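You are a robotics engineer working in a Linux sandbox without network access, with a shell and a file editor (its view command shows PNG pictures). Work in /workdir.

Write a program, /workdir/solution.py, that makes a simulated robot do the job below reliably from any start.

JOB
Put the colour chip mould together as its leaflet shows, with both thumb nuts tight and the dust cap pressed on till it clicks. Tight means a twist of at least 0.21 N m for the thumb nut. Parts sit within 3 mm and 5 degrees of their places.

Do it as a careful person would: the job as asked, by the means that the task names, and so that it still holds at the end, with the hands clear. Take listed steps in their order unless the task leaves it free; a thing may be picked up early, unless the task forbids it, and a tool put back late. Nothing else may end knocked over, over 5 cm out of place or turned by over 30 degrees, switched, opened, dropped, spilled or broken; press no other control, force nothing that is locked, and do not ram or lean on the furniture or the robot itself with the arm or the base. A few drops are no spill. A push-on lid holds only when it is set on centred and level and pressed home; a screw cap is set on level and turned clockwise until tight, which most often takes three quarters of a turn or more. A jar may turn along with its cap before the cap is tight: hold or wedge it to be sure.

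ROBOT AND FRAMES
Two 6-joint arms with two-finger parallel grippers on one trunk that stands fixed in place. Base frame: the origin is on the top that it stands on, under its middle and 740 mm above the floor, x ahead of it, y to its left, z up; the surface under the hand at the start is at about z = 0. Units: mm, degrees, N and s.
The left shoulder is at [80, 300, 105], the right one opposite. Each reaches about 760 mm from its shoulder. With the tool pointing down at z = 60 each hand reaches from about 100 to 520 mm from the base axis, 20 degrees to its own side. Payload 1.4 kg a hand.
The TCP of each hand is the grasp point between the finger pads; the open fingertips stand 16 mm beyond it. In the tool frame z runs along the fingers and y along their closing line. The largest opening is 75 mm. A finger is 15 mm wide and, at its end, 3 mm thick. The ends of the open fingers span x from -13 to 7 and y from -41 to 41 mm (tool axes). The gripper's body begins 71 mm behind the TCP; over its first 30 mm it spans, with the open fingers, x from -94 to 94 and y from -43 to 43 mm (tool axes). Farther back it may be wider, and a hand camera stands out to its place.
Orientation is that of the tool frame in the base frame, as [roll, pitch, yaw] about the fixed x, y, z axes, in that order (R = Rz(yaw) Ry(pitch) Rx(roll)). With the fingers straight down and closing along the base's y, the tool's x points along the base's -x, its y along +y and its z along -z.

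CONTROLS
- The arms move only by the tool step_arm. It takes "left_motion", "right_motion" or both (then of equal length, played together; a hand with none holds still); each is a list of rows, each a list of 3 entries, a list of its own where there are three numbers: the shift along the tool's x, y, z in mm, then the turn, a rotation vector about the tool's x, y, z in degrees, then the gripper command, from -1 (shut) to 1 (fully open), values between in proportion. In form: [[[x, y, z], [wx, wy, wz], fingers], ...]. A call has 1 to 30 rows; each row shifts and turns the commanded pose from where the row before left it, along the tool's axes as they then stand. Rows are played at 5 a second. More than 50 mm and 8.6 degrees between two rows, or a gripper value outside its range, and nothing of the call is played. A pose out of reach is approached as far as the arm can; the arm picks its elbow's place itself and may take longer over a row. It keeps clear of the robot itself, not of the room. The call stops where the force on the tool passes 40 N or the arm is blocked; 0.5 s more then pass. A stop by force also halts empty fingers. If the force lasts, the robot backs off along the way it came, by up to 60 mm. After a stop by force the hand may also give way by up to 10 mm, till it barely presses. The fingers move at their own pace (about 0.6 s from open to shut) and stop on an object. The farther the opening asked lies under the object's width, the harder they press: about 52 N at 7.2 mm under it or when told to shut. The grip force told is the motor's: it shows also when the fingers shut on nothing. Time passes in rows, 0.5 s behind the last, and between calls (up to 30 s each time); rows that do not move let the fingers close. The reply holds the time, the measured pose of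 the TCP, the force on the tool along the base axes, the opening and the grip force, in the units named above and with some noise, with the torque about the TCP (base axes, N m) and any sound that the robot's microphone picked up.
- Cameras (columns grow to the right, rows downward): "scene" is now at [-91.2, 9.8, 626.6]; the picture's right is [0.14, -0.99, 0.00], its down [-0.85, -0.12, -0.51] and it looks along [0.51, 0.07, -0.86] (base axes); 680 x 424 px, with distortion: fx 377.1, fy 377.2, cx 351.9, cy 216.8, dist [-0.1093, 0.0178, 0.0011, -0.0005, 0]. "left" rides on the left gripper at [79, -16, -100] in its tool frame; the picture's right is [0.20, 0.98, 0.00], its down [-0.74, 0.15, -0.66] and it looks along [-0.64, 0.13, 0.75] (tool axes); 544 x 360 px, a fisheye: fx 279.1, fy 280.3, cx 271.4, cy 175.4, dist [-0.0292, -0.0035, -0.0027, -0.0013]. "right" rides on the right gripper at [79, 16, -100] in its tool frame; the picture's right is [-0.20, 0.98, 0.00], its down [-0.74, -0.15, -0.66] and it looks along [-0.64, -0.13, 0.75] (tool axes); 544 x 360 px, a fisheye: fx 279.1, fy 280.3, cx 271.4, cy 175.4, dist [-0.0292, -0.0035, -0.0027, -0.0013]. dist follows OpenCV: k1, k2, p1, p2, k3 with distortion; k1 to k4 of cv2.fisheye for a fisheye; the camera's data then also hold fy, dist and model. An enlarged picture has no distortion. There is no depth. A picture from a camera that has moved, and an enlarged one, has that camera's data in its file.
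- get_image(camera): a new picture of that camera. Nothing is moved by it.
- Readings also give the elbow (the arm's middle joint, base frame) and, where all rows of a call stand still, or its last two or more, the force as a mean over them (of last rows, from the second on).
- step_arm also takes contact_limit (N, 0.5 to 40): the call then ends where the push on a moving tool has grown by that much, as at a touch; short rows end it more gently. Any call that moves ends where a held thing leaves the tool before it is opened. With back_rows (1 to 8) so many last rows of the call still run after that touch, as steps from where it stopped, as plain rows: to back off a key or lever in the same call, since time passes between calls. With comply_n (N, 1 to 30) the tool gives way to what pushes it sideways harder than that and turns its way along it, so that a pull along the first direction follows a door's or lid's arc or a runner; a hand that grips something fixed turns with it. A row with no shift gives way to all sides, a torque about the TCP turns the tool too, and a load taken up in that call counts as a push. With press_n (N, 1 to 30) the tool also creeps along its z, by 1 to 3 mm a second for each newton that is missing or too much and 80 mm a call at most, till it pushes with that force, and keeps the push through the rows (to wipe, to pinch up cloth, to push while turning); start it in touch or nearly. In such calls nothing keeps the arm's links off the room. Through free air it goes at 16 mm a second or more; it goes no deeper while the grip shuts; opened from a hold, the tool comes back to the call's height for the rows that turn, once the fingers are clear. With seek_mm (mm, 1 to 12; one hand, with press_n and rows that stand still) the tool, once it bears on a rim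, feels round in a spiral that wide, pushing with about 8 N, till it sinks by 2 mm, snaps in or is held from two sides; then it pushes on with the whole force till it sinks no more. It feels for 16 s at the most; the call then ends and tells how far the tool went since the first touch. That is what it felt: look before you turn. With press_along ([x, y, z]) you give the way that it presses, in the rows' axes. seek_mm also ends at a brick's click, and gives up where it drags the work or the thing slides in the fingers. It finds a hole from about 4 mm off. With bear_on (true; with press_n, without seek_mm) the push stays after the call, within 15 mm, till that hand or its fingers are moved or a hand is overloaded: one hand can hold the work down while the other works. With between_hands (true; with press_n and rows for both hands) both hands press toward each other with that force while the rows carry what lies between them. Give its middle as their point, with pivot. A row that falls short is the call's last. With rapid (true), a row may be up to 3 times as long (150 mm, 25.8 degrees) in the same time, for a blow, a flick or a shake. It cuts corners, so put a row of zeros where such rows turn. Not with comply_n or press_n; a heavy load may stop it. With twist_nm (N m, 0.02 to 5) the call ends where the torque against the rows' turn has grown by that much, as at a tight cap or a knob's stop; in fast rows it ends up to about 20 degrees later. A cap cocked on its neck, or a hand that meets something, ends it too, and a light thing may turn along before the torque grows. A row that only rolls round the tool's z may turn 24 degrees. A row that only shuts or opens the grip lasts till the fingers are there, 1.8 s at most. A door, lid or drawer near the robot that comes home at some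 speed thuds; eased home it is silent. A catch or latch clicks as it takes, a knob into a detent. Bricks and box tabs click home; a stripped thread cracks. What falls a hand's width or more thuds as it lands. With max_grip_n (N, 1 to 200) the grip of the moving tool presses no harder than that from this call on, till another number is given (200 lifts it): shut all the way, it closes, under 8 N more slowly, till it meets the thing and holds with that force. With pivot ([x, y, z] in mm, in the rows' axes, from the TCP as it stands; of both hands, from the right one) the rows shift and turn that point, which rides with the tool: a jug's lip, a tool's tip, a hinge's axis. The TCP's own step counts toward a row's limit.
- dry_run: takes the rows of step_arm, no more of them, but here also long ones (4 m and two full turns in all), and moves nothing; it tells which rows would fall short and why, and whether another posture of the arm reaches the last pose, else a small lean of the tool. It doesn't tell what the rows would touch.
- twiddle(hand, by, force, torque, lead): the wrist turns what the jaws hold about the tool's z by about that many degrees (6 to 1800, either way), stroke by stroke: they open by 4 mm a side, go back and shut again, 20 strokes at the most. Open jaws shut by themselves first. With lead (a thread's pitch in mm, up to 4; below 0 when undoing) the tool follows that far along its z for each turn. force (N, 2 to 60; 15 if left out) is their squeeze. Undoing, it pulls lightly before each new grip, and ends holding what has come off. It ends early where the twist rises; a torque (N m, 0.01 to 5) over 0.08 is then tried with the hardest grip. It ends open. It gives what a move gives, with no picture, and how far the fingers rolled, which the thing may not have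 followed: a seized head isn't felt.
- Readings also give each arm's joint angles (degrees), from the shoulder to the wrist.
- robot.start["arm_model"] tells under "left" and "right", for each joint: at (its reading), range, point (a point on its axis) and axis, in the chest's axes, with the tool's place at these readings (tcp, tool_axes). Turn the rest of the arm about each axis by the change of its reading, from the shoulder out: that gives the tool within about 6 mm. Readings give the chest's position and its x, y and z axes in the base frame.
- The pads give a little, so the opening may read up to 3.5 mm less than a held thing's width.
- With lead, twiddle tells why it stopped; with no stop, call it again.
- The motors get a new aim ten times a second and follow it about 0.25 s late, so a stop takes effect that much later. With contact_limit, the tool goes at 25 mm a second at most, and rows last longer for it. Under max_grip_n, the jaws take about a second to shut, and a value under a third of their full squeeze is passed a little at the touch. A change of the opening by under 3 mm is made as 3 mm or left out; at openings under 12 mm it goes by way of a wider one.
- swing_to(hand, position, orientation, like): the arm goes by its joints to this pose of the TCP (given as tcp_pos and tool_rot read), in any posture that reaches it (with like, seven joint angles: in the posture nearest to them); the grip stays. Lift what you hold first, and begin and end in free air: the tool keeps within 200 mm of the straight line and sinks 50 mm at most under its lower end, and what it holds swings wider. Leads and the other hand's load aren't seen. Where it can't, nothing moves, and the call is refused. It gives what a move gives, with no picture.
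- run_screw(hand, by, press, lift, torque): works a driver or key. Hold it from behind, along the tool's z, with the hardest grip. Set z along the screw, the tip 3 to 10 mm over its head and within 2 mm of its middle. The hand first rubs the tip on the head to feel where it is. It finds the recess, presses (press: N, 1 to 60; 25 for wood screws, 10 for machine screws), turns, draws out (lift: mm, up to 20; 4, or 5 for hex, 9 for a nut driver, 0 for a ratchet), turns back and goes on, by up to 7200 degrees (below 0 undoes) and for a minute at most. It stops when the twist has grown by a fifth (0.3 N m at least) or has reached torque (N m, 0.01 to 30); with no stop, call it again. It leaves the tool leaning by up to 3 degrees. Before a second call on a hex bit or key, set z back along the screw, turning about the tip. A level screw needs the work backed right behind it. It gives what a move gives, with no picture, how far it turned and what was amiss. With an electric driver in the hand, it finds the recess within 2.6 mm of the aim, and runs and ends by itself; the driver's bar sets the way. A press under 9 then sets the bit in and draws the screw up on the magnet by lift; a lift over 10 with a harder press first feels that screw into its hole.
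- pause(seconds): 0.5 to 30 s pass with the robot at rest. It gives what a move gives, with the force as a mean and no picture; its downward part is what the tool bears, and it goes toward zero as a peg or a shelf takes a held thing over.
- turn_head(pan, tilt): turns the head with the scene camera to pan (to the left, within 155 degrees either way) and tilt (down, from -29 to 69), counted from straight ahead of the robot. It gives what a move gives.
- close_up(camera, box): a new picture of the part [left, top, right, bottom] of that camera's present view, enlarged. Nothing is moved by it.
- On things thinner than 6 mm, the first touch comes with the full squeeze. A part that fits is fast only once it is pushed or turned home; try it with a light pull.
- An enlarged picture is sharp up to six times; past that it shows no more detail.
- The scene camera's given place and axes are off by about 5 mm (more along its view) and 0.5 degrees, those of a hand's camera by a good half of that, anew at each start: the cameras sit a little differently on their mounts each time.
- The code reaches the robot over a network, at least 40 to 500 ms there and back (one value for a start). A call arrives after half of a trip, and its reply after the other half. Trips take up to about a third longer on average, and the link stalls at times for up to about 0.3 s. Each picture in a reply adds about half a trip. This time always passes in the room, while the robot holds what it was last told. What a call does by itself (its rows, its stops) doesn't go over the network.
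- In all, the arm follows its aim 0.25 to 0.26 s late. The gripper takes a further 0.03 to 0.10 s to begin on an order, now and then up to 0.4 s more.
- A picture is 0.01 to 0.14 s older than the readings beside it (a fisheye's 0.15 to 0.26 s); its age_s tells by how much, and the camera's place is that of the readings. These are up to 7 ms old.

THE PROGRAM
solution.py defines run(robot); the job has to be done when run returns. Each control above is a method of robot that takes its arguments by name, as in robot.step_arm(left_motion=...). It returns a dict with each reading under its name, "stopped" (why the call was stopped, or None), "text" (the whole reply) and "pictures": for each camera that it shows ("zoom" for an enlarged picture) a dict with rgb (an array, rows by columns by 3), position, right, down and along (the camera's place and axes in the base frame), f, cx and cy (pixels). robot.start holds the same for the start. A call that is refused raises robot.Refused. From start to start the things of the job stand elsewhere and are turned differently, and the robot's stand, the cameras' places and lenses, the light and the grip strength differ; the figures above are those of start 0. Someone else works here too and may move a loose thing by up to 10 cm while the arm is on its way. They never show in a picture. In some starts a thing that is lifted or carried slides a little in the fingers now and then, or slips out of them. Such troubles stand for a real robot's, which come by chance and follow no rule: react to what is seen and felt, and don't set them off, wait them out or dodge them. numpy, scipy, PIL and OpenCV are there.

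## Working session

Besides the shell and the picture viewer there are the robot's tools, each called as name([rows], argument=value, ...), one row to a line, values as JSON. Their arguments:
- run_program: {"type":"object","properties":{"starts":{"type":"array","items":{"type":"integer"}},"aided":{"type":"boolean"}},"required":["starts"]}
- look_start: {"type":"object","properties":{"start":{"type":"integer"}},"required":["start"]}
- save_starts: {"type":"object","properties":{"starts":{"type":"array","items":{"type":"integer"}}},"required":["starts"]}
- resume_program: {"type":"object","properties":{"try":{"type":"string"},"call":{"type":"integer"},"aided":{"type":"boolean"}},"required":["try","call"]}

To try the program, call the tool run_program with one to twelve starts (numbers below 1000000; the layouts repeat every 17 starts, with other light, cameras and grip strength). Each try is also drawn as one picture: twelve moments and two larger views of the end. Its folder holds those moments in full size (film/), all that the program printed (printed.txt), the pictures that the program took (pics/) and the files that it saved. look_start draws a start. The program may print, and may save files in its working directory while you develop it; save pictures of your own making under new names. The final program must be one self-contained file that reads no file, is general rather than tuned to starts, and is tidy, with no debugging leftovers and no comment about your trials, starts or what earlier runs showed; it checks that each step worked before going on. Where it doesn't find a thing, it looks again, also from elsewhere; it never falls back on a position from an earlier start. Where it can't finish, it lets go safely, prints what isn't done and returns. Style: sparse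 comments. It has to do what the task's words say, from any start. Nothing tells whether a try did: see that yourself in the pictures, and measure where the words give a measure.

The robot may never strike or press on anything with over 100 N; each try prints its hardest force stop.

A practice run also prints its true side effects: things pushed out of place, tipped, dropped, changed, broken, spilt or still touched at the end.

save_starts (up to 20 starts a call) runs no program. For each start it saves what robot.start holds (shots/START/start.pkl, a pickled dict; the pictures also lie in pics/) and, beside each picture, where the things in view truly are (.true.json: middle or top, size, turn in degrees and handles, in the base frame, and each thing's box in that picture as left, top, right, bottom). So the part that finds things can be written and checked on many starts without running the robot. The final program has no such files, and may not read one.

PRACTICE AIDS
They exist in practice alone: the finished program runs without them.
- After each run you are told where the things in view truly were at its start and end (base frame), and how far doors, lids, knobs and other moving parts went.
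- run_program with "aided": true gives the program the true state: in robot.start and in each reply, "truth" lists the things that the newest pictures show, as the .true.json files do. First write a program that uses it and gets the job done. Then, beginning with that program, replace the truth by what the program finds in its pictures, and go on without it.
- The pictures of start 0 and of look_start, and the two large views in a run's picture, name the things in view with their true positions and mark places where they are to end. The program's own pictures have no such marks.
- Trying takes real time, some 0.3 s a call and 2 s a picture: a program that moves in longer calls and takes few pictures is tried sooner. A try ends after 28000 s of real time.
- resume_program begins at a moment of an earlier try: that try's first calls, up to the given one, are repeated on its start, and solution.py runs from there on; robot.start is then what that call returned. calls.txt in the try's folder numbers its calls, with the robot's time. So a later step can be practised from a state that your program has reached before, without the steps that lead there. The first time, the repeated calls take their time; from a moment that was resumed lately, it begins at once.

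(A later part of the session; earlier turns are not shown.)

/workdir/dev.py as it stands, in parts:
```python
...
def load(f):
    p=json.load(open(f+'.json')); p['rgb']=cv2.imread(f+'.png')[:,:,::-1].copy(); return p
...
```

View /workdir/v/a.png

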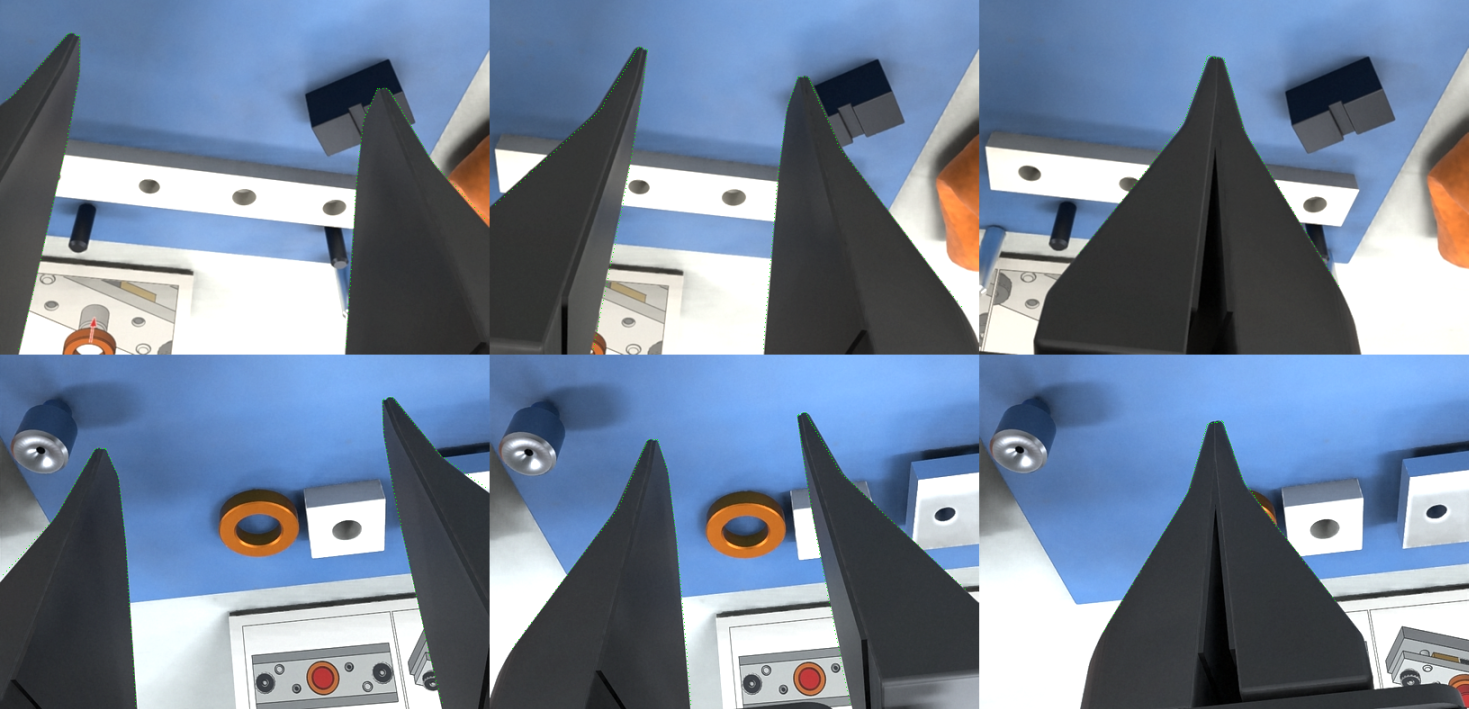

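```bash
cd /workdir && ls -la && wc -l src/* *.py
```

```text
total 8908
drwxr-xr-x  8 agent agent    4096 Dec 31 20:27 .
drwxr-xr-x 22 root  root     4096 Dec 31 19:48 ..
-rw-r--r--  1 agent agent  137832 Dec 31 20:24 cal.pkl
-rw-r--r--  1 agent agent    1668 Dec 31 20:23 cal.py
-rw-r--r--  1 agent agent    1398 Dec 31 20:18 dev.py
-rw-r--r--  1 agent agent    3577 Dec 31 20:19 dims.py
-rw-r--r--  1 agent agent    1644 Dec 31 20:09 exp1.py
-rw-r--r--  1 agent agent    2677 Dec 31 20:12 exp2.py
-rw-r--r--  1 agent agent    3129 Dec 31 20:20 exp3.py
-rw-r--r--  1 agent agent    2574 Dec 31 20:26 fing.py
-rw-r--r--  1 agent agent 8885098 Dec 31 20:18 fits.pkl
-rw-r--r--  1 agent agent    3333 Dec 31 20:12 kin.py
-rw-r--r--  1 agent agent     440 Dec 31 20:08 mont.py
-rw-r--r--  1 agent agent     537 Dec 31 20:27 mounts.pkl
drwxr-xr-x  2 agent agent    4096 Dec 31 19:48 pics
-rw-r--r--  1 agent agent    1303 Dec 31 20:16 rect.py
drwxr-xr-x 10 agent agent    4096 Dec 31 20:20 runs
drwxr-xr-x 19 agent agent    4096 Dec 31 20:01 shots
-rw-r--r--  1 agent agent    6467 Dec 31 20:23 solution.py
drwxr-xr-x  2 agent agent    4096 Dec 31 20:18 src
drwxr-xr-x  3 agent agent    4096 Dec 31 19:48 start0
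-rw-r--r--  1 agent agent     237 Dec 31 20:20 t.py
drwxr-xr-x  2 agent agent    4096 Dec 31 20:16 v
  174 src/a_geom.py
  149 src/c_vision.py
   26 cal.py
   24 dev.py
   59 dims.py
   34 exp1.py
   53 exp2.py
   60 exp3.py
   55 fing.py
   63 kin.py
    9 mont.py
   21 rect.py
  124 solution.py
    5 t.py
  856 total
```

```bash
cd /workdir && cat src/a_geom.py src/c_vision.py
```

```text
"""Assembles the colour chip mould with two arms, guided by edge models of its parts.

Poses are 4 x 4 matrices in mm; angles are degrees. A twist is (shift, turn) in a pose's own axes.
"""
import cv2
import numpy as np
from scipy.spatial import ConvexHull
from scipy.spatial.transform import Rotation

norm = np.linalg.norm
UP = np.array([0.0, 0.0, 1.0])


class Failed(Exception):
    """A step did not work."""


# ---------------------------------------------------------------- geometry

def turn(vector):
    return cv2.Rodrigues(np.radians(np.asarray(vector, float)))[0]


def turn_of(R):
    return Rotation.from_matrix(R).as_rotvec(degrees=True)


def pose(p=(0, 0, 0), R=np.eye(3)):
    T = np.eye(4)
    T[:3, :3], T[:3, 3] = R, p
    return T


def spin(x=0.0, y=0.0, z=0.0):
    return pose(R=turn([x, y, z]))


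def shift(x=0.0, y=0.0, z=0.0):
    return pose((x, y, z))


def inv(T):
    return pose(-T[:3, :3].T @ T[:3, 3], T[:3, :3].T)


def apply(T, X):
    return np.asarray(X, float) @ T[:3, :3].T + T[:3, 3]


def moved(T, twist):
    return T @ pose(twist[:3], turn(twist[3:]))


def twist_to(A, B):
    D = inv(A) @ B
    return np.r_[D[:3, 3], turn_of(D[:3, :3])]


def unit(v):
    return v / (norm(v, axis=-1, keepdims=True) + 1e-12)


def angle(a, b):
    return np.degrees(np.arctan2(norm(np.cross(a, b)), np.dot(a, b)))


def swing(a, b):
    """The shortest turn that takes direction a to direction b."""
    return turn(unit(np.cross(a, b)) * angle(a, b))


def corners(low, high):
    return np.array([[x, y, z] for x in (low[0], high[0]) for y in (low[1], high[1])
                     for z in (low[2], high[2])], float)


def ring(x, y, z, r, n):
    a = np.arange(n) * 2 * np.pi / n
    return np.column_stack([x + r * np.cos(a), y + r * np.sin(a), np.full(n, float(z))])


class Solid:
    """A convex body."""

    def __init__(self, points):
        hull = ConvexHull(points)
        self.points = hull.points[hull.vertices]
        self.planes = np.unique(hull.equations.round(4), axis=0)
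        self.middle = (self.points.min(0) + self.points.max(0)) / 2
        self.radius = norm(self.points - self.middle, axis=1).max()

    def distance(self, X):
        return (X @ self.planes[:, :3].T + self.planes[:, 3]).max(1)

    def hides(self, eye, X, grow):
        """Which of the points X lie behind this body, seen from eye."""
        hidden = np.zeros(len(X), bool)
        near = norm(np.cross(unit(X - eye), self.middle - eye), axis=1) < self.radius + max(grow, 0)
        gap = self.planes[:, :3] @ eye + self.planes[:, 3] - grow
        rate = (X[near] - eye) @ self.planes[:, :3].T
        at = -gap / np.where(np.abs(rate) < 1e-9, 1e-9, rate)
        enter = np.where(rate < 0, at, 0).max(1, initial=0)
        hidden[near] = enter < np.where(rate >= 0, at, 1).min(1, initial=1)
        return hidden


class Shape:
    """The edges that a thing shows and the convex bodies that it is made of."""

    def __init__(self, step=1.0):
        self.step = step
        self.edges = np.zeros((0, 7))
        self.walls = []
        self.solids = []

    def path(self, points, weight=1.0):
        points = np.asarray(points, float)
            n = max(1, round(norm(b - a) / self.step))
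            X = a + np.outer((np.arange(n) + 0.5) / n, b - a)
            self.edges = np.r_[self.edges, np.c_[X, np.tile(np.r_[unit(b - a), weight], (n, 1))]]
        return self

    def frame(self, x, y, z, weight=1.0):
        return self.path([(x, y, z), (-x, y, z), (-x, -y, z), (x, -y, z), (x, y, z)], weight)

    def circle(self, r, z, x=0.0, y=0.0, weight=1.0):
        n = max(20, round(2 * np.pi * r / self.step))
        X = ring(x, y, z, r, n)
        self.edges = np.r_[self.edges, np.c_[X, np.cross(UP, X - (x, y, z)) / r, np.full(n, weight)]]
        return self

    def box(self, x, y, low, high, foot=1.0):
        self.solids.append(Solid(corners((-x, -y, low), (x, y, high))))
        for u, v, _ in corners((-x, -y, 0), (x, y, 0))[::2]:
            self.path([(u, v, low), (u, v, high)], foot)
        return self.frame(x, y, high).frame(x, y, low, foot)

    def lathe(self, profile, x=0.0, y=0.0):
        """A convex turned body; profile lists (radius, height, weight of that rim)."""
        self.solids.append(Solid(np.vstack([ring(x, y, z, r, 24) for r, z, _ in profile])))
        for r, z, weight in profile:
            if weight:
                self.circle(r, z, x, y, weight)
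        for (r, z, _), (r2, z2, _) in zip(profile, profile[1:]):
            if r == r2:
                self.walls.append((x, y, r, z, z2))
        return self

    def outline(self, eye):
        """Rows of point, direction and weight for the edges that are seen from eye."""
        rows = [self.edges]
        for x, y, r, low, high in self.walls:
            far = np.hypot(eye[0] - x, eye[1] - y)
            if far > r:
                n = max(2, round((high - low) / self.step))
                z = low + (np.arange(n) + 0.5) * (high - low) / n
                for side in (-1, 1):
                    a = np.arctan2(eye[1] - y, eye[0] - x) + side * np.arccos(r / far)
                    row = np.tile([x + r * np.cos(a), y + r * np.sin(a), 0, 0, 0, 1, 1], (n, 1))
                    row[:, 2] = z
                    rows.append(row)
        rows = np.vstack(rows)
        return rows[~self.hides(eye, rows[:, :3], -0.1)]

    def hides(self, eye, X, grow):
        hidden = np.zeros(len(X), bool)
        for solid in self.solids:
            hidden |= solid.hides(eye, X, grow)
        return hidden

    @property
    def points(self):
        return np.vstack([solid.points for solid in self.solids])
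# ---------------------------------------------------------------- seeing

def camera_pose(data):
    axes = np.column_stack([data['right'], data['down'], data['along']])
    return pose(data['position'], Rotation.from_matrix(axes).as_matrix())


def to_pixels(lens, X):
    """Pixels of points that are given in the camera's frame."""
    x = X[:, :2] / np.maximum(X[:, 2:], 1.0)
    k = lens.get('dist')
    if k is not None:
        r = norm(x, axis=1, keepdims=True) + 1e-9
        if lens.get('model') == 'fisheye':
            t = np.arctan(r)
            x = x / r * t * (1 + k[0] * t ** 2 + k[1] * t ** 4 + k[2] * t ** 6 + k[3] * t ** 8)
        else:
            r = np.minimum(r, 1.6)
            x = x * (1 + k[0] * r ** 2 + k[1] * r ** 4)
    return x * (lens['f'], lens.get('fy', lens['f'])) + (lens['cx'], lens['cy'])


class View:
    """A picture, the pose of its camera, and the (shape, pose) pairs that may hide things in it."""

    def __init__(self, data, eye, blockers=()):
        self.lens, self.eye, self.blockers = data, eye, list(blockers)
        self.rgb = np.asarray(data['rgb'], np.float32)
        self.size = np.array(self.rgb.shape[1::-1])
        self.tone = cv2.GaussianBlur(np.sqrt(self.rgb + 12) * 20, (0, 0), 0.8)
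        self.grain = max(0.5, float(np.median(norm(np.diff(self.tone, axis=1), axis=2))))
        self.maps = {}

    def pixels(self, X):
        return to_pixels(self.lens, apply(inv(self.eye), np.atleast_2d(X)))

    def inside(self, uv, border=3):
        return ((uv > border) & (uv < self.size - 1 - border)).all(-1)

    def scale(self, point):
        """Pixels to a mm at that point."""
        return self.lens['f'] / max(apply(inv(self.eye), point)[2], 1.0)

    def hidden(self, X):
        hidden = np.zeros(len(X), bool)
        for shape, T in self.blockers:
            back = inv(T)
            hidden |= shape.hides(apply(back, self.eye[:3, 3]), apply(back, X), 0.4)
        return hidden

    def outline(self, shape, T):
        rows = shape.outline(apply(inv(T), self.eye[:3, 3]))
        X = apply(T, rows[:, :3])
        return rows[self.inside(self.pixels(X)) & ~self.hidden(X)]

    def trace(self, rows, T):
        """Pixels, normals and weights of outline rows; edges seen end-on count less."""
        uv = self.pixels(apply(T, rows[:, :3]))
        along = self.pixels(apply(T, rows[:, :3] + 0.1 * rows[:, 3:6])) - uv
        weight = rows[:, 6] * np.minimum(1, norm(along, axis=1) / (0.1 * self.scale(T[:3, 3])))
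        return uv, unit(along)[:, ::-1] * (1, -1), weight

    def crossings(self, uv, normal, reach):
        """Offsets along each normal and how clear an edge peaks there (0 to 1)."""
        d = np.arange(-reach - 2, reach + 2.01, 0.5)
        profile = 0
        for t in (-2, -1, 0, 1, 2):
            at = (uv + t * normal[:, ::-1] * (1, -1))[:, None] + d[:, None] * normal[:, None]
            profile = profile + cv2.remap(self.tone, at.astype(np.float32), None, cv2.INTER_LINEAR,
                                          borderMode=cv2.BORDER_REPLICATE)
        slope = norm(profile[:, 3:] - profile[:, :-3], axis=2) / 7.5
        a, b, c = slope[:, :-2], slope[:, 1:-1], slope[:, 2:]
        offset = d[1:-4] + 0.75 + 0.25 * np.clip((c - a) / (2 * b - a - c + 1e-6), -1, 1)
        return offset, np.where((b >= a) & (b > c), b * b / (b * b + (1.2 + self.grain) ** 2), 0)

    def edge_maps(self, shrink):
        """How clear an edge lies near each pixel, for twelve normals, in a picture shrunk that much."""
        if shrink not in self.maps:
            small = cv2.resize(self.tone, None, fx=1 / shrink, fy=1 / shrink, interpolation=cv2.INTER_AREA)
            gx, gy = (cv2.Sobel(small, cv2.CV_32F, *d) / 8 for d in ((1, 0), (0, 1)))
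            xx, xy, yy = ((a * b).sum(2) for a, b in ((gx, gx), (gx, gy), (gy, gy)))
            maps = []
            for a in np.arange(12) * np.pi / 12:
                across = np.maximum((xx - yy) * np.cos(2 * a) + 2 * xy * np.sin(2 * a) - 0.6 * (xx + yy), 0)
                clear = (across / (across + 0.4 * (2.5 + self.grain) ** 2)).astype(np.float32)
                maps.append(cv2.GaussianBlur(clear, (0, 0), 0.7) - 0.5 * cv2.blur(clear, (9, 9)))
            self.maps[shrink] = np.array(maps)
        return self.maps[shrink]


def spread(T, shifts, turns):
    """Covariance of a twist of T from standard deviations along and about the outer axes."""
    R = np.kron(np.eye(2), T[:3, :3])
    return R.T @ np.diag(np.r_[np.broadcast_to(shifts, 3), np.broadcast_to(turns, 3)] ** 2.0) @ R


class Fit:
    """A pose, how much of its outline is borne out (0 to 1), and what the pictures alone say of it."""

    def __init__(self, T, score=0.0, seen=0.0, info=np.zeros((6, 6)), pull=np.zeros(6)):
        self.T, self.score, self.seen, self.info, self.pull = T, score, seen, info, pull


def refine(shape, T, views, prior, cov, widths=(3, 2, 1.5, 1, 1, 0.8)):
    """Moves the pose T till the shape's edges lie on those of the views."""
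    stiffness = np.linalg.inv(cov)
    for width in widths:
        info, pull, found, total = np.zeros((6, 6)), np.zeros(6), 0.0, 0.0
        for view in views:
            rows = view.outline(shape, T)
            if len(rows) < 6:
                continue
            uv, normal, weight = view.trace(rows, T)
            offset, clear = view.crossings(uv, normal, np.ceil(2.5 * width))
            likely = clear * np.exp(-0.5 * (offset / width) ** 2)
            best = np.arange(len(uv)), likely.argmax(1)
            J = np.column_stack([((view.pixels(apply(moved(T, d), rows[:, :3])) - uv) * normal).sum(1)
                                 for d in 0.01 * np.eye(6)]) / 0.01
            w = weight * likely[best] * min(1, 40 / weight.sum()) / (0.5 * width) ** 2
            info += J.T @ (J * w[:, None])
            pull += J.T @ (w * offset[best])
            found += weight @ likely[best]
            total += weight.sum()
        if not total:
            return Fit(T)
        step = np.linalg.solve(info + stiffness, pull + stiffness @ twist_to(T, prior))
        T = moved(T, step)
    return Fit(T, found / total, total * shape.step, info, pull - info @ step)


def slide(shape, T, view, reach, count=3, grid=1.0):
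    """The best (score, pose) pairs when the shape is slid up to reach mm across the view."""
    rows = view.outline(shape, T)
    if len(rows) < 6:
        return []
    rows = rows[::1 + len(rows) // 200]
    scale = view.scale(T[:3, 3])
    shrink = int(np.clip(round(scale * grid), 1, 6))
    uv, normal, weight = view.trace(rows, T)
    n = int(np.ceil(reach * scale / shrink))
    maps = np.pad(view.edge_maps(shrink), ((0, 0), (n, n + 1), (n, n + 1)))
    bins = np.round(np.arctan2(normal[:, 1], normal[:, 0]) * 12 / np.pi).astype(int) % 12
    score = np.zeros((2 * n + 1, 2 * n + 1), np.float32)
    for (u, v), b, w in zip(np.round((uv + 0.5) / shrink - 0.5).astype(int), bins, weight / weight.sum()):
        score += w * maps[b, v:v + 2 * n + 1, u:u + 2 * n + 1]
    peaks = np.argwhere(score >= cv2.dilate(score, np.ones((5, 5))))
    peaks = peaks[np.argsort(-score[tuple(peaks.T)])[:count]]
    return [(score[v, u], pose(view.eye[:3, :3] @ np.array([u - n, v - n, 0]) * shrink / scale) @ T)
            for v, u in peaks]
```

```bash
cd /workdir && cat kin.py exp3.py dims.py dev.py
```

```text
import numpy as np
from scipy.spatial.transform import Rotation as Rot
def rv(v): return Rot.from_rotvec(np.asarray(v,float),degrees=True).as_matrix()
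def rvec(R): return Rot.from_matrix(R).as_rotvec(degrees=True)
def pose(R=None,p=(0,0,0)):
    T=np.eye(4)
    if R is not None: T[:3,:3]=R
    T[:3,3]=p
    return T
def inv(T): return pose(T[:3,:3].T,-T[:3,:3].T@T[:3,3])
def read_pose(r,h): return pose(Rot.from_euler('xyz',r[h+'_tool_rot'],degrees=True).as_matrix(),r[h+'_tcp_pos'])
DOWN=np.diag([-1.,1,-1])
def tool(p,yaw=0,lean=0): return pose(rv([0,0,yaw])@DOWN@rv([0,lean,0]),p)
def rows_between(A,B,g,mm=25,deg=7):
    D=inv(A)@B; w=rvec(D[:3,:3])
    n=int(max(1,np.ceil(np.linalg.norm(D[:3,3])/mm),np.ceil(np.linalg.norm(w)/deg)))
    rows=[];prev=A
    for i in range(1,n+1):
        T=A@pose(rv(w*i/n),D[:3,3]*i/n); d=inv(prev)@T; prev=T
        rows.append([d[:3,3].tolist(),rvec(d[:3,:3]).tolist(),g])
    return rows
class Chain:
    def __init__(s,model,chest):
        k=[0,1,3,4,5,6]
        s.at=np.array(model['at'])[k]; s.range=np.array(model['range'])[k]
        s.point=np.array(model['point'])[k]+chest; s.axis=np.array(model['axis'])[k]
        s.axis/=np.linalg.norm(s.axis,axis=1)[:,None]
        s.home=pose(Rot.from_matrix(np.array(model['tool_axes']).T).as_matrix(),np.array(model['tcp'])+chest)
        W=s.point[5]+s.axis[5]*((s.point[4]-s.point[5])@s.axis[5])
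        s.wrist=s.home[:3,:3].T@(W-s.home[:3,3])
        s.L=np.linalg.norm([s.point[2]-s.point[1],s.point[3]-s.point[2],W-s.point[3]],axis=1)
        s.r0=np.linalg.norm((s.point[1]-s.point[0])[:2])
        a0=s.angles(s.home)
        s.sign=np.array([np.sign((s.angles(s.fk(s.at+np.eye(6)[i]))-a0)[i]) for i in range(6)])
        s.zero=s.at-s.sign*a0
    def fk(s,q):
        T=np.eye(4)
        for p,a,d in zip(s.point,s.axis,q-s.at):
            R=rv(a*d); T=T@pose(R,p-R@p)
        return T@s.home
    def angles(s,T):
        W=T[:3,3]+T[:3,:3]@s.wrist; b=s.point[0]
        a1=np.arctan2(W[1]-b[1],W[0]-b[0]); e=np.array([np.cos(a1),np.sin(a1),0]); n=np.array([-e[1],e[0],0])
        z=T[:3,2]; a5=np.arcsin(np.clip(z@n,-1,1)); psi=np.arctan2(z@e,z[2])%(2*np.pi)
        r=(W-b)@e-s.r0-s.L[2]*np.sin(psi); h=W[2]-s.point[1][2]-s.L[2]*np.cos(psi)
        c=(r*r+h*h-s.L[0]**2-s.L[1]**2)/(2*s.L[0]*s.L[1])
        g=np.arccos(c) if abs(c)<1 else (-(c-1) if c>0 else np.pi)
        a2=np.arctan2(r,h)-np.arctan2(s.L[1]*np.sin(g),s.L[0]+s.L[1]*np.cos(g))
        u=e*np.cos(psi)-np.array([0,0,np.sin(psi)])
        a6=np.arctan2(np.cross(u,T[:3,0])@z,u@T[:3,0])
        return np.degrees([a1,a2,g,psi-a2-g,a5,a6])
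    def ik(s,T): return s.zero+s.sign*s.angles(T)
    def margin(s,T):
        q=s.ik(T); lo=s.range[:,0].copy(); lo[2]=s.zero[2]+10
        return min((q-lo).min(),(s.range[:,1]-q).min())
def cam_pose(p): return pose(Rot.from_matrix(np.column_stack([p['right'],p['down'],p['along']])).as_matrix(),p['position'])
def project(p,X):
    X=np.atleast_2d(X); x=X[:,:2]/X[:,2:]; r=np.linalg.norm(x,axis=1,keepdims=True)+1e-9; d=p.get('dist')
    if p.get('model')=='fisheye':
        t=np.arctan(r); x=x/r*t*(1+d[0]*t**2+d[1]*t**4+d[2]*t**6+d[3]*t**8)
    elif d is not None: x=x*(1+d[0]*r**2+d[1]*r**4)
    return x*[p['f'],p.get('fy',p['f'])]+[p['cx'],p['cy']]
def apply(T,X): return np.asarray(X,float)@T[:3,:3].T+T[:3,3]
import pickle
def run(robot):
    S=robot.start
    cmd={h:read_pose(S,h) for h in('left','right')}
    ch={h:Chain(S['arm_model'][h],np.array(S['chest position'])) for h in cmd}
    mount={h:inv(cmd[h])@cam_pose(S['pictures'][h]) for h in cmd}
    log=[]; last={}
    def go(h,T,g=1,**k):
        qa,qb=ch[h].ik(cmd[h]),ch[h].ik(T); n=int(max(np.abs(qb-qa).max()/6,np.linalg.norm(T[:3,3]-cmd[h][:3,3])/35))+1
        rows=[]
        for i in range(1,n+1):
            B=ch[h].fk(qa+(qb-qa)*i/n)
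            if i<n: B[2,3]=max(B[2,3],125)
            rows+=rows_between(cmd[h],B,g,45,8); cmd[h]=B
        rows.append([[0,0,0],[0,0,0],g])
        for i in range(0,len(rows),30):
            r=robot.step_arm(**{h+'_motion':rows[i:i+30]},**k)
            if r['stopped']: print(r['stopped'])
        last[h]=r
        return r
    def zoom(h,P,w,tag):
        r=last[h]
        u,v=project(S['pictures'][h],apply(inv(read_pose(r,h)@mount[h]),P))[0]
        u=np.clip(u,w,544-w);v=np.clip(v,w,360-w)
        z=robot.close_up(camera=h,box=[int(u-w),int(v-w),int(u+w),int(v+w)])
        log.append(dict(tag=tag,h=h,r={k:v for k,v in r.items() if k!='pictures'},pic=z['pictures']['zoom'],P=P,cmd=cmd[h]))
    th=S['truth']
    def at(n,i=0): return [t['centre'] for t in th if t['name']==n][i]
    by=at('top plate')[1]+20
    def park(h):
        s=1 if h=='left' else -1
        dy=np.clip(by+s*500-s*300,-300,300); a=np.degrees(np.arcsin(dy/330))
        return tool([60+330*np.cos(np.radians(a)),s*300+dy,190],a,-20)
    for h in cmd: go(h,park(h))
    robot.turn_head(pan=float(np.degrees(np.arctan2(by,380))),tilt=60)
    p=robot.get_image(camera='scene')['pictures']['scene']; log.append(dict(tag='scene',pic=p))
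    for x in(130,390):
        for y in(-250,0,250):
            c=np.array([[x+a,by+y+b,z] for a in(-130,130) for b in(-135,135) for z in(0,50)])
            uv=project(p,apply(inv(cam_pose(p)),c)); lo=np.clip(uv.min(0),0,[680,424]);hi=np.clip(uv.max(0),0,[680,424])
            z=robot.close_up(camera='scene',box=[int(lo[0]),int(lo[1]),int(hi[0]),int(hi[1])])
            log.append(dict(tag='tile',pic=z['pictures']['zoom']))
    rng=np.random.default_rng(int(abs(at('dust cap')[0])) if any(t['name']=='dust cap' for t in th) else 0)
    for h in cmd:
        s=1 if h=='left' else -1
        T=tool([270,by+s*190,120],0,0)
        if NV:
          for g in(1,0,-1):
            go(h,T,g); go(h,T,g); zoom(h,apply(T,[0,0,0]),110,'own')
        n=0
        while n<NV:
            name=['mould bolster','mould bolster','top plate'][n%3]; P=np.array(at(name)); P[2]=30
            T=tool([0,0,0],rng.uniform(-180,180),0)@pose(rv([rng.normal()*8,rng.uniform(-25,40) if n%2 else 0,0])); c=T@mount[h]
            dirn=T[:3,:3]@np.array([-.42,0,.9])
            T[:3,3]=P-dirn*rng.uniform(215,250)-c[:3,3]
            pts=apply(T,[[0,0,16],[-94,40,-70],[-94,-40,-70],[94,0,-100]])
            if ch[h].margin(T)<4 or pts[:,2].min()<100 or (pts[:,0]-pts[:,2]*.3).max()>455: continue
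            go(h,T); zoom(h,P,140,name); n+=1
        if NV: go(h,park(h))
    pickle.dump(dict(log=log,start=S),open('log.pkl','wb'))
from dev import *
def bolster(p):
    s=Shape(2.0).box(95,38,-p['th'],0,0.3).frame(p['px'],p['py'],0)
    for k in(-1,1):
        s.circle(p['gr'],0,k*p['gx'],-k*p['gy']).lathe([(p['sr'],0,0),(p['sr'],p['sh']-p['sc'],.3),(p['sr']-p['sc'],p['sh'],1)],k*p['sx'],0)
    return s
def plate(p):
    s=Shape(2.0).box(95,26,-14,0,0.3).circle(p['cr'],0)
    for k in(-1,1):
        s.circle(p['gr'],0,k*p['gx'],-k*p['gy']).circle(p['sr'],0,k*p['sx'],0).circle(p['kr'],0,k*p['kx'],k*p['ky'])
    return s
def insert(p): return Shape(1).box(18,21,-13,13,.5).circle(p['r'],13,p['x'],p['y'])
def runner(p):
    s=Shape(1).box(10,21,-13,13,.5)
    for k in(-1,1): s.path([(-10,k*p['g'],13),(10,k*p['g'],13)])
    return s
def pin(r,h): return lambda p: Shape(.5).lathe([(r-p['c'],-h,1),(r,p['c']-h,1),(r,h-p['c'],1),(r-p['c'],h,1)])
def bush(p): return Shape(.7).lathe([(p['r']-p['c2'],-17,.5),(p['r'],p['c2']-17,.5),(p['r'],p['z'],0)]).lathe([(12,p['z'],1),(12,17-p['c'],1),(12-p['c'],17,1)]).circle(p['hr'],17-p['hz'])
def lring(p): return Shape(1).lathe([(22,-5.5,1),(22,5.5-p['c'],1),(22-p['c'],5.5,1)]).circle(p['r']+p['c2'],5.5).circle(p['r'],5.5-p['c2'])
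def cap(p): return Shape(1).lathe([(15,-8,1),(15,8-p['c'],1),(15-p['c'],8,1)])
def nut(p): return Shape(.7).lathe([(p['hr'],-9,1),(p['hr'],p['z'],0)]).lathe([(p['R'],p['z'],1),(p['R'],9-p['c'],0),(p['tr'],9,1)]).circle(p['r'],9)
M={'bolster':(bolster,dict(th=22,px=47.2,py=22,gr=6.7,gx=58,gy=16,sr=4,sh=46,sc=1,sx=80),9),
'plate':(plate,dict(cr=7.5,gr=6.7,gx=58,gy=16,sr=5,sx=80,kr=6,kx=37.5,ky=11),0),
'cavity insert':(insert,dict(r=5.7,x=9.3,y=11),0),'runner block':(runner,dict(g=3),0),
'core pin':(pin(5,14.5),dict(c=1.2),0),'guide pin':(pin(6,21),dict(c=1.5),0),
'sprue bush':(bush,dict(r=7,c2=1,z=-4,c=2,hr=2,hz=3),0),'locating ring':(lring,dict(c=1.2,r=12.7,c2=1),0),'dust cap':(cap,dict(c=1.5),0),
'thumb nut':(nut,dict(hr=9.5,z=-3,R=13.7,c=1,tr=13,r=4.3),0)}
if __name__=='__main__':
  D=pickle.load(open('runs/005_start5/log.pkl','rb'));L=D['log'];ims=[]
  for name,(mk,P,_) in M.items():
    S=mk(P);obs=[]
    for l in L:
        if l['tag']!=name: continue
        v=View(l['pic'],camera_pose(l['pic']))
        th=[t for t in D['start']['truth'] if norm(np.array(t['centre'][:2])-l['P'][:2])<3][0]
        T0=pose(list(th['centre'][:2])+[30 if name in('bolster','plate') else th['centre'][2]],turn([0,0,th['yaw']]))
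        c=[]
        for yaw in(-4,-2,0,2,4)+((176,180,184) if name=='cavity insert' else ()):
          for dz in(0,5,10): c+=slide(S,T0@spin(z=yaw)@shift(z=dz),v,20,2,1.5 if name in('bolster','plate') else .5)
        c.sort(key=lambda x:-x[0])
        f=max([refine(S,T,[v],T,spread(T,10,5),(6,4,3,2,1.5,1,1,.8)) for s,T in c[:5]],key=lambda f:f.score)
        obs.append([v,f.T,f.score])
    if name=='bolster': obs=[o for o in obs if o[2]>.7][:5]
    def total(P,keep=False):
        S=mk(P);t=0
        for o in obs:
            f=refine(S,o[1],[o[0]],o[1],spread(o[1],10,5),(1.5,1,.8));t+=f.score
            if keep:o[1]=f.T;o[2]=f.score
        return t/len(obs)
    for st in(.5,.2,.1):
        for k in P:
            P[k]=round(max((P[k]+st*d for d in(0,-1,1,-2,2) if P[k]+st*d!=0),key=lambda x:total({**P,k:x})),2)
        total(P,True)
    print(name,P,[round(o[2],2) for o in obs],flush=True)
    if name not in('bolster','plate'):
      for v,T,s in obs:
        im=draw(v,[(mk(P),T)],1,1.6 if name in('thumb nut','core pin','runner block') else 1);u,w=np.clip(v.pixels(T[:3,3])[0],180,544-180).astype(int)
        ims.append(im[w-180:w+180,u-180:u+180])
  montage(ims,'v/a.png',5)
import glob,pickle,json,sys,os
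for _f in sorted(glob.glob('/workdir/src/*.py')): exec(compile(open(_f).read(),_f,'exec'),globals())
np.set_printoptions(suppress=True,linewidth=170,precision=2)
def load(f):
    p=json.load(open(f+'.json')); p['rgb']=cv2.imread(f+'.png')[:,:,::-1].copy(); return p
def draw(view,items,k=1,gain=1.0):
    im=np.clip(view.rgb*gain,0,255).astype(np.uint8)
    if k!=1: im=cv2.resize(im,None,fx=k,fy=k,interpolation=cv2.INTER_CUBIC)
    for it in items:
        shape,T=it[:2]; col=it[2] if len(it)>2 else (0,255,0)
        rows=view.outline(shape,T)
        if len(rows):
            for u,v in (view.pixels(apply(T,rows[:,:3]))+.5)*k-.5: im[int(round(v)),int(round(u))]=col
    return im
def montage(ims,out,cols=3,labels=None,scale=1):
    h=max(i.shape[0] for i in ims);w=max(i.shape[1] for i in ims)
    W=np.zeros((h*((len(ims)+cols-1)//cols),w*min(cols,len(ims)),3),np.uint8)
    for n,i in enumerate(ims):
        i=np.ascontiguousarray(i).astype(np.uint8)
        if labels: cv2.putText(i,str(labels[n]),(4,16),0,.5/min(scale,1)**.5,(255,255,0),1)
        W[(n//cols)*h:(n//cols)*h+i.shape[0],(n%cols)*w:(n%cols)*w+i.shape[1]]=i
    if scale!=1: W=cv2.resize(W,None,fx=scale,fy=scale,interpolation=cv2.INTER_AREA)
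    cv2.imwrite(out,W[:,:,::-1])
def rpose(r,h): return pose(r[h+'_tcp_pos'],Rotation.from_euler('xyz',r[h+'_tool_rot'],degrees=True).as_matrix())
```

View /workdir/start0/pics/000_scene.png

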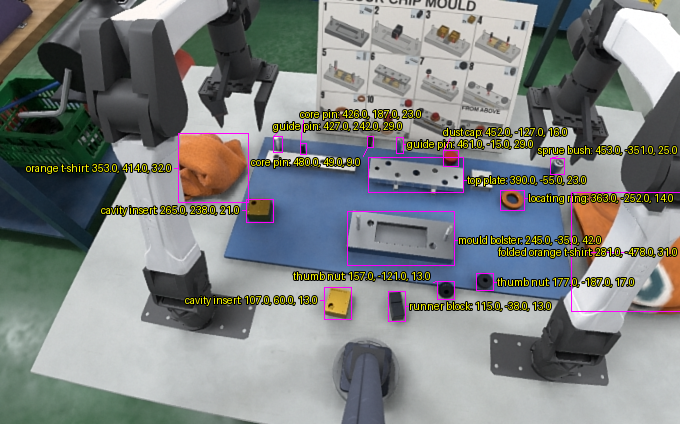

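```bash
cd /workdir && cat cal.py fing.py; ls runs runs/006_start0 v; python3 -c "
import pickle,json
S=pickle.load(open('shots/0/start.pkl','rb'))
print(S.keys()); print(S['arm_model']['right'])
for t in json.load(open('shots/0/pics/000_scene.true.json')) if False else []: print(t)
"; ls shots/0 shots/0/pics; head -c 1500 shots/0/pics/*scene.true.json
```

```text
from dev import *
import dims
B=dims.bolster(dict(th=22,px=47.1,py=21.8,gr=6.6,gx=58,gy=16,sr=4,sh=46.3,sc=1,sx=80))
PL=dims.plate(dict(cr=7.5,gr=6.6,gx=58,gy=16,sr=5,sx=80,kr=6,kx=37.3,ky=11))
out=[]
for d in sorted(glob.glob('runs/006*')):
    D=pickle.load(open(d+'/log.pkl','rb'))
    for l in D['log']:
        if l['tag'] not in('mould bolster','top plate'):continue
        S=B if l['tag'][0]=='m' else PL
        TB=pose(l['P'],turn([0,0,-90]))
        eye=camera_pose(l['pic']);v=View(l['pic'],eye);c=[]
        for yaw in(-4,-2,0,2,4):
          for dz in(-5,2,9): c+=slide(S,TB@spin(z=yaw)@shift(z=dz),v,25,2,1.5)
        c.sort(key=lambda x:-x[0])
        f=max([refine(S,T,[v],T,spread(T,10,5),(8,6,4,3,2,1.5,1,1,.8)) for s,T in c[:4]],key=lambda f:f.score)
        true_eye=TB@inv(f.T)@eye
        Tt=rpose(l['r'],l['h']);M=inv(Tt)@eye;E=true_eye@inv(M)
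        out.append(dict(run=d,h=l['h'],read=Tt,true=E,score=f.score,q=l['r'][l['h']+'_joint angles'],model=D['start']['arm_model'][l['h']],info=f.info,obj=TB,cmd=l['cmd']))
        if d.endswith('t0'): print(l['h'][0],l['tag'][0],round(f.score,2),'dp',(E[:3,3]-Tt[:3,3]).round(1),'dR',turn_of(E[:3,:3]@Tt[:3,:3].T).round(1),np.round(l['r'][l['h']+'_joint angles']).astype(int))
print(np.sort([o['score'] for o in out]).round(2)[:40])
pickle.dump(out,open('cal.pkl','wb'))
D=pickle.load(open('runs/006_start11/log.pkl','rb'))
montage([l['pic']['rgb'] for l in D['log'] if l['tag'] in('scene','tile')],'v/a.png',4,scale=.6)
montage([l['pic']['rgb'] for l in D['log'] if l['tag']=='own'],'v/b.png',3)
print([(l['pic']['rgb'].shape,l['pic']['f']) for l in D['log'] if l['tag'] in('scene','tile','own')])
from dev import *
from scipy.optimize import least_squares
Z=np.array([16,14.5,7,0,-6,-12,-30,-50.])
x0=np.r_[[4,5.5,6,6.3,6.5,6.6,7,8],[-2,-4,-9,-13,-17,-21,-34,-50],[1.5,2.2,3,4,5,6.5,12,18]]
def curves(x,w):
    f,b,t=x.reshape(3,-1);out=[]
    for k in(-1,1):
        o=np.c_[f,k*(w/2+t),Z]; i=np.c_[b,k*(w/2+np.maximum(0,-Z-6)*.04),Z]
        out.append(np.r_[[[f[0],k*w/2,16]],o])
        if w>30: out.append(np.r_[[[f[0],k*w/2,16]],i])
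    return out
def samples(x,w):
    X=[];D=[]
    for c in curves(x,w):
        for a,b in zip(c,c[1:]):
            for s in(.1,.3,.5,.7,.9): X.append(a+(b-a)*s);D.append(unit(b-a))
    return np.array(X),np.array(D)
def shape(x,w):
    s=Shape(1.)
    for c in curves(x,w): s.path(c)
    return s
G=[]
for d in sorted(glob.glob('runs/006*')):
    D=pickle.load(open(d+'/log.pkl','rb'))
    for h in('left','right'):
        G.append([(View(l['pic'],inv(rpose(l['r'],h))@camera_pose(l['pic'])),l['r'][h+'_opening']) for l in D['log'] if l['tag']=='own' and l['h']==h])
tw=np.zeros((len(G),6))
for n,g in enumerate(G):
    for it in range(2):
        A=[];b=[]
        for v,w in g:
            T=moved(np.eye(4),tw[n]);S=shape(x0,w)
            dark=cv2.GaussianBlur((v.rgb.max(2)<70).astype(np.uint8)*200,(0,0),1)
            vv=View({**v.lens,'rgb':np.dstack([dark]*3)},v.eye)
            s,T2=slide(S,T,vv,10,1,.7)[0]
            d=unit(T2[:3,3]-v.eye[:3,3]);A.append(T2[:3,3])
        tw[n,:3]=np.median(A,0)
print(tw[:,:3])
x=x0.copy()
for width in(8,6,4,3,2,2,1.5,1.5):
    obs=[]
    for n,g in enumerate(G):
        for v,w in g:
            X,D=samples(x,w);T=moved(np.eye(4),tw[n]);uv,nm,_=v.trace(np.c_[X,D,np.ones(len(X))],T)
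            off,cl=v.crossings(uv,nm,np.ceil(2.5*width));lk=cl**6*np.exp(-.5*(off/width)**2);k=np.arange(len(uv)),lk.argmax(1)
            obs.append((n,v,w,uv+nm*off[k][:,None],nm,np.sqrt(lk[k])*v.inside(uv)))
    def res(p):
        x=p[:24];t=p[24:].reshape(-1,6);S={w:samples(x,w)[0] for w in set(o[2] for o in obs)}
        r=[((v.pixels(apply(moved(np.eye(4),t[n]),S[w]))-uv)*nm).sum(1)*wt/width for n,v,w,uv,nm,wt in obs]
        return np.r_[np.concatenate(r),(x-x0)/1.5,(t/[2.5,2.5,2.5,.4,.4,.4]).ravel()*2]
    s=least_squares(res,np.r_[x,tw.ravel()],loss='soft_l1',max_nfev=4);x=s.x[:24];tw=s.x[24:].reshape(-1,6)
    print(width,np.mean([o[5].mean() for o in obs]))
print(Z);print(x.reshape(3,-1));print(tw,tw.mean(0))
montage([draw(v,[(shape(x,w),moved(np.eye(4),tw[n]))],1,1.3)[150:] for n in(2,5) for v,w in G[n]],'v/a.png',3,scale=.9)
pickle.dump(tw,open('mounts.pkl','wb'))
runs:
002_start5
003_start5
004_start5
005_start5
006_start0
006_start11
006_start4
006_start8

runs/006_start0:
calls.txt
film
film.png
log.pkl
pics
printed.txt
solution.py

v:
a.png
b.png
c1.png
c2.png
c3.png
g.png
leaf.png
r.png
scenes0.png
scenes12.png
scenes6.png
dict_keys(['stopped', 'text', 'clock', 'left_tcp_pos', 'left_tool_rot', 'left_contact_force', 'left_ft_torque', 'left_opening', 'left_grasp_force', 'left_joint angles', 'left_elbow', 'right_tcp_pos', 'right_tool_rot', 'right_contact_force', 'right_ft_torque', 'right_opening', 'right_grasp_force', 'right_joint angles', 'right_elbow', 'chest position', 'chest axes', 'head pan, tilt', 'pictures', 'arm_model'])
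{'at': [0.4, 26.37, 0.0, 72.74, 83.27, 89.7, 0.48], 'range': [[-148.0, 173.0], [-88.0, 118.0], [0.0, 0.0], [2.0, 175.0], [-88.0, 88.0], [2.0, 178.0], [-118.0, 118.0]], 'point': [[60.0, -300.0, -40.9], [80.0, -299.8, 0.0], [80.0, -299.8, 0.0], [197.3, -299.0, 236.6], [448.7, -297.2, 257.0], [485.1, -297.0, 181.4], [444.1, -297.1, 147.8]], 'axis': [[0.0, 0.0, 1.0], [-0.007, 1.0, 0.0], [0.0, 0.0, 0.0], [-0.007, 1.0, 0.0], [-0.007, 1.0, 0.0], [-0.9991, -0.007, 0.0415], [-0.0415, 0.0049, -0.9991]], 'slides': [False, False, False, False, False, False, False], 'tcp': [394.7, -296.4, 18.7], 'tool_axes': [[-0.9991, 0.0014, 0.0416], [0.0016, 1.0, 0.0049], [-0.0415, 0.0049, -0.9991]]}
shots/0:
pics
start.pkl

shots/0/pics:
000_left.json
000_left.png
000_left.true.json
000_right.json
000_right.png
000_right.true.json
000_scene.json
000_scene.png
000_scene.true.json
{"time_s": 0.0, "things": [{"name": "mould bolster", "centre": [245.0, -35.0, 42.0], "size": [190.0, 76.0, 68.0], "yaw": -90.0, "tilt": 0, "foot_top_z": [8.0, 76.0], "box": [347, 211, 454, 265]}, {"name": "cavity insert", "centre": [107.0, 60.0, 13.0], "size": [36.0, 42.0, 26.0], "yaw": 86.0, "tilt": 0, "foot_top_z": [0.0, 26.0], "box": [324, 287, 351, 319]}, {"name": "guide pin", "centre": [427.0, 242.0, 29.0], "size": [12.0, 12.0, 42.0], "yaw": -52.0, "tilt": 0, "foot_top_z": [8.0, 50.0], "box": [273, 136, 282, 152]}, {"name": "core pin", "centre": [426.0, 187.0, 23.0], "size": [10.0, 10.0, 29.0], "yaw": 95.0, "tilt": 0, "foot_top_z": [8.0, 37.0], "box": [300, 143, 306, 154]}, {"name": "cavity insert", "centre": [265.0, 238.0, 21.0], "size": [36.0, 42.0, 26.0], "yaw": 6.0, "tilt": 0, "foot_top_z": [8.0, 34.0], "box": [246, 199, 273, 222]}, {"name": "guide pin", "centre": [461.0, -15.0, 29.0], "size": [12.0, 12.0, 42.0],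 "yaw": -37.0, "tilt": 0, "foot_top_z": [8.0, 50.0], "box": [396, 137, 403, 153]}, {"name": "core pin", "centre": [480.0, 49.0, 9.0], "size": [10.0, 10.0, 29.0], "yaw": 95.0, "tilt": 83, "foot_top_z": [0.0, 17.0], "box": [367, 136, 373, 147]}, {"name": "runner block", "centre": [115.0, -38.0, 13.0], "size": [20.0, 42.0, 26.0], "yaw": -75.0, "tilt": 0, "foot_top_z": [0.0, 26.0], "box": [388, 291, 405, 321]}, {"name": "top plate", "centre": [390.0, -55.0, 23.0], "size": [190.0, 52.0, 14.0], "yaw": -90.0, "tilt": 0, "foot_top_z": [16.0, 30.0], "box": [368, 157, 
```

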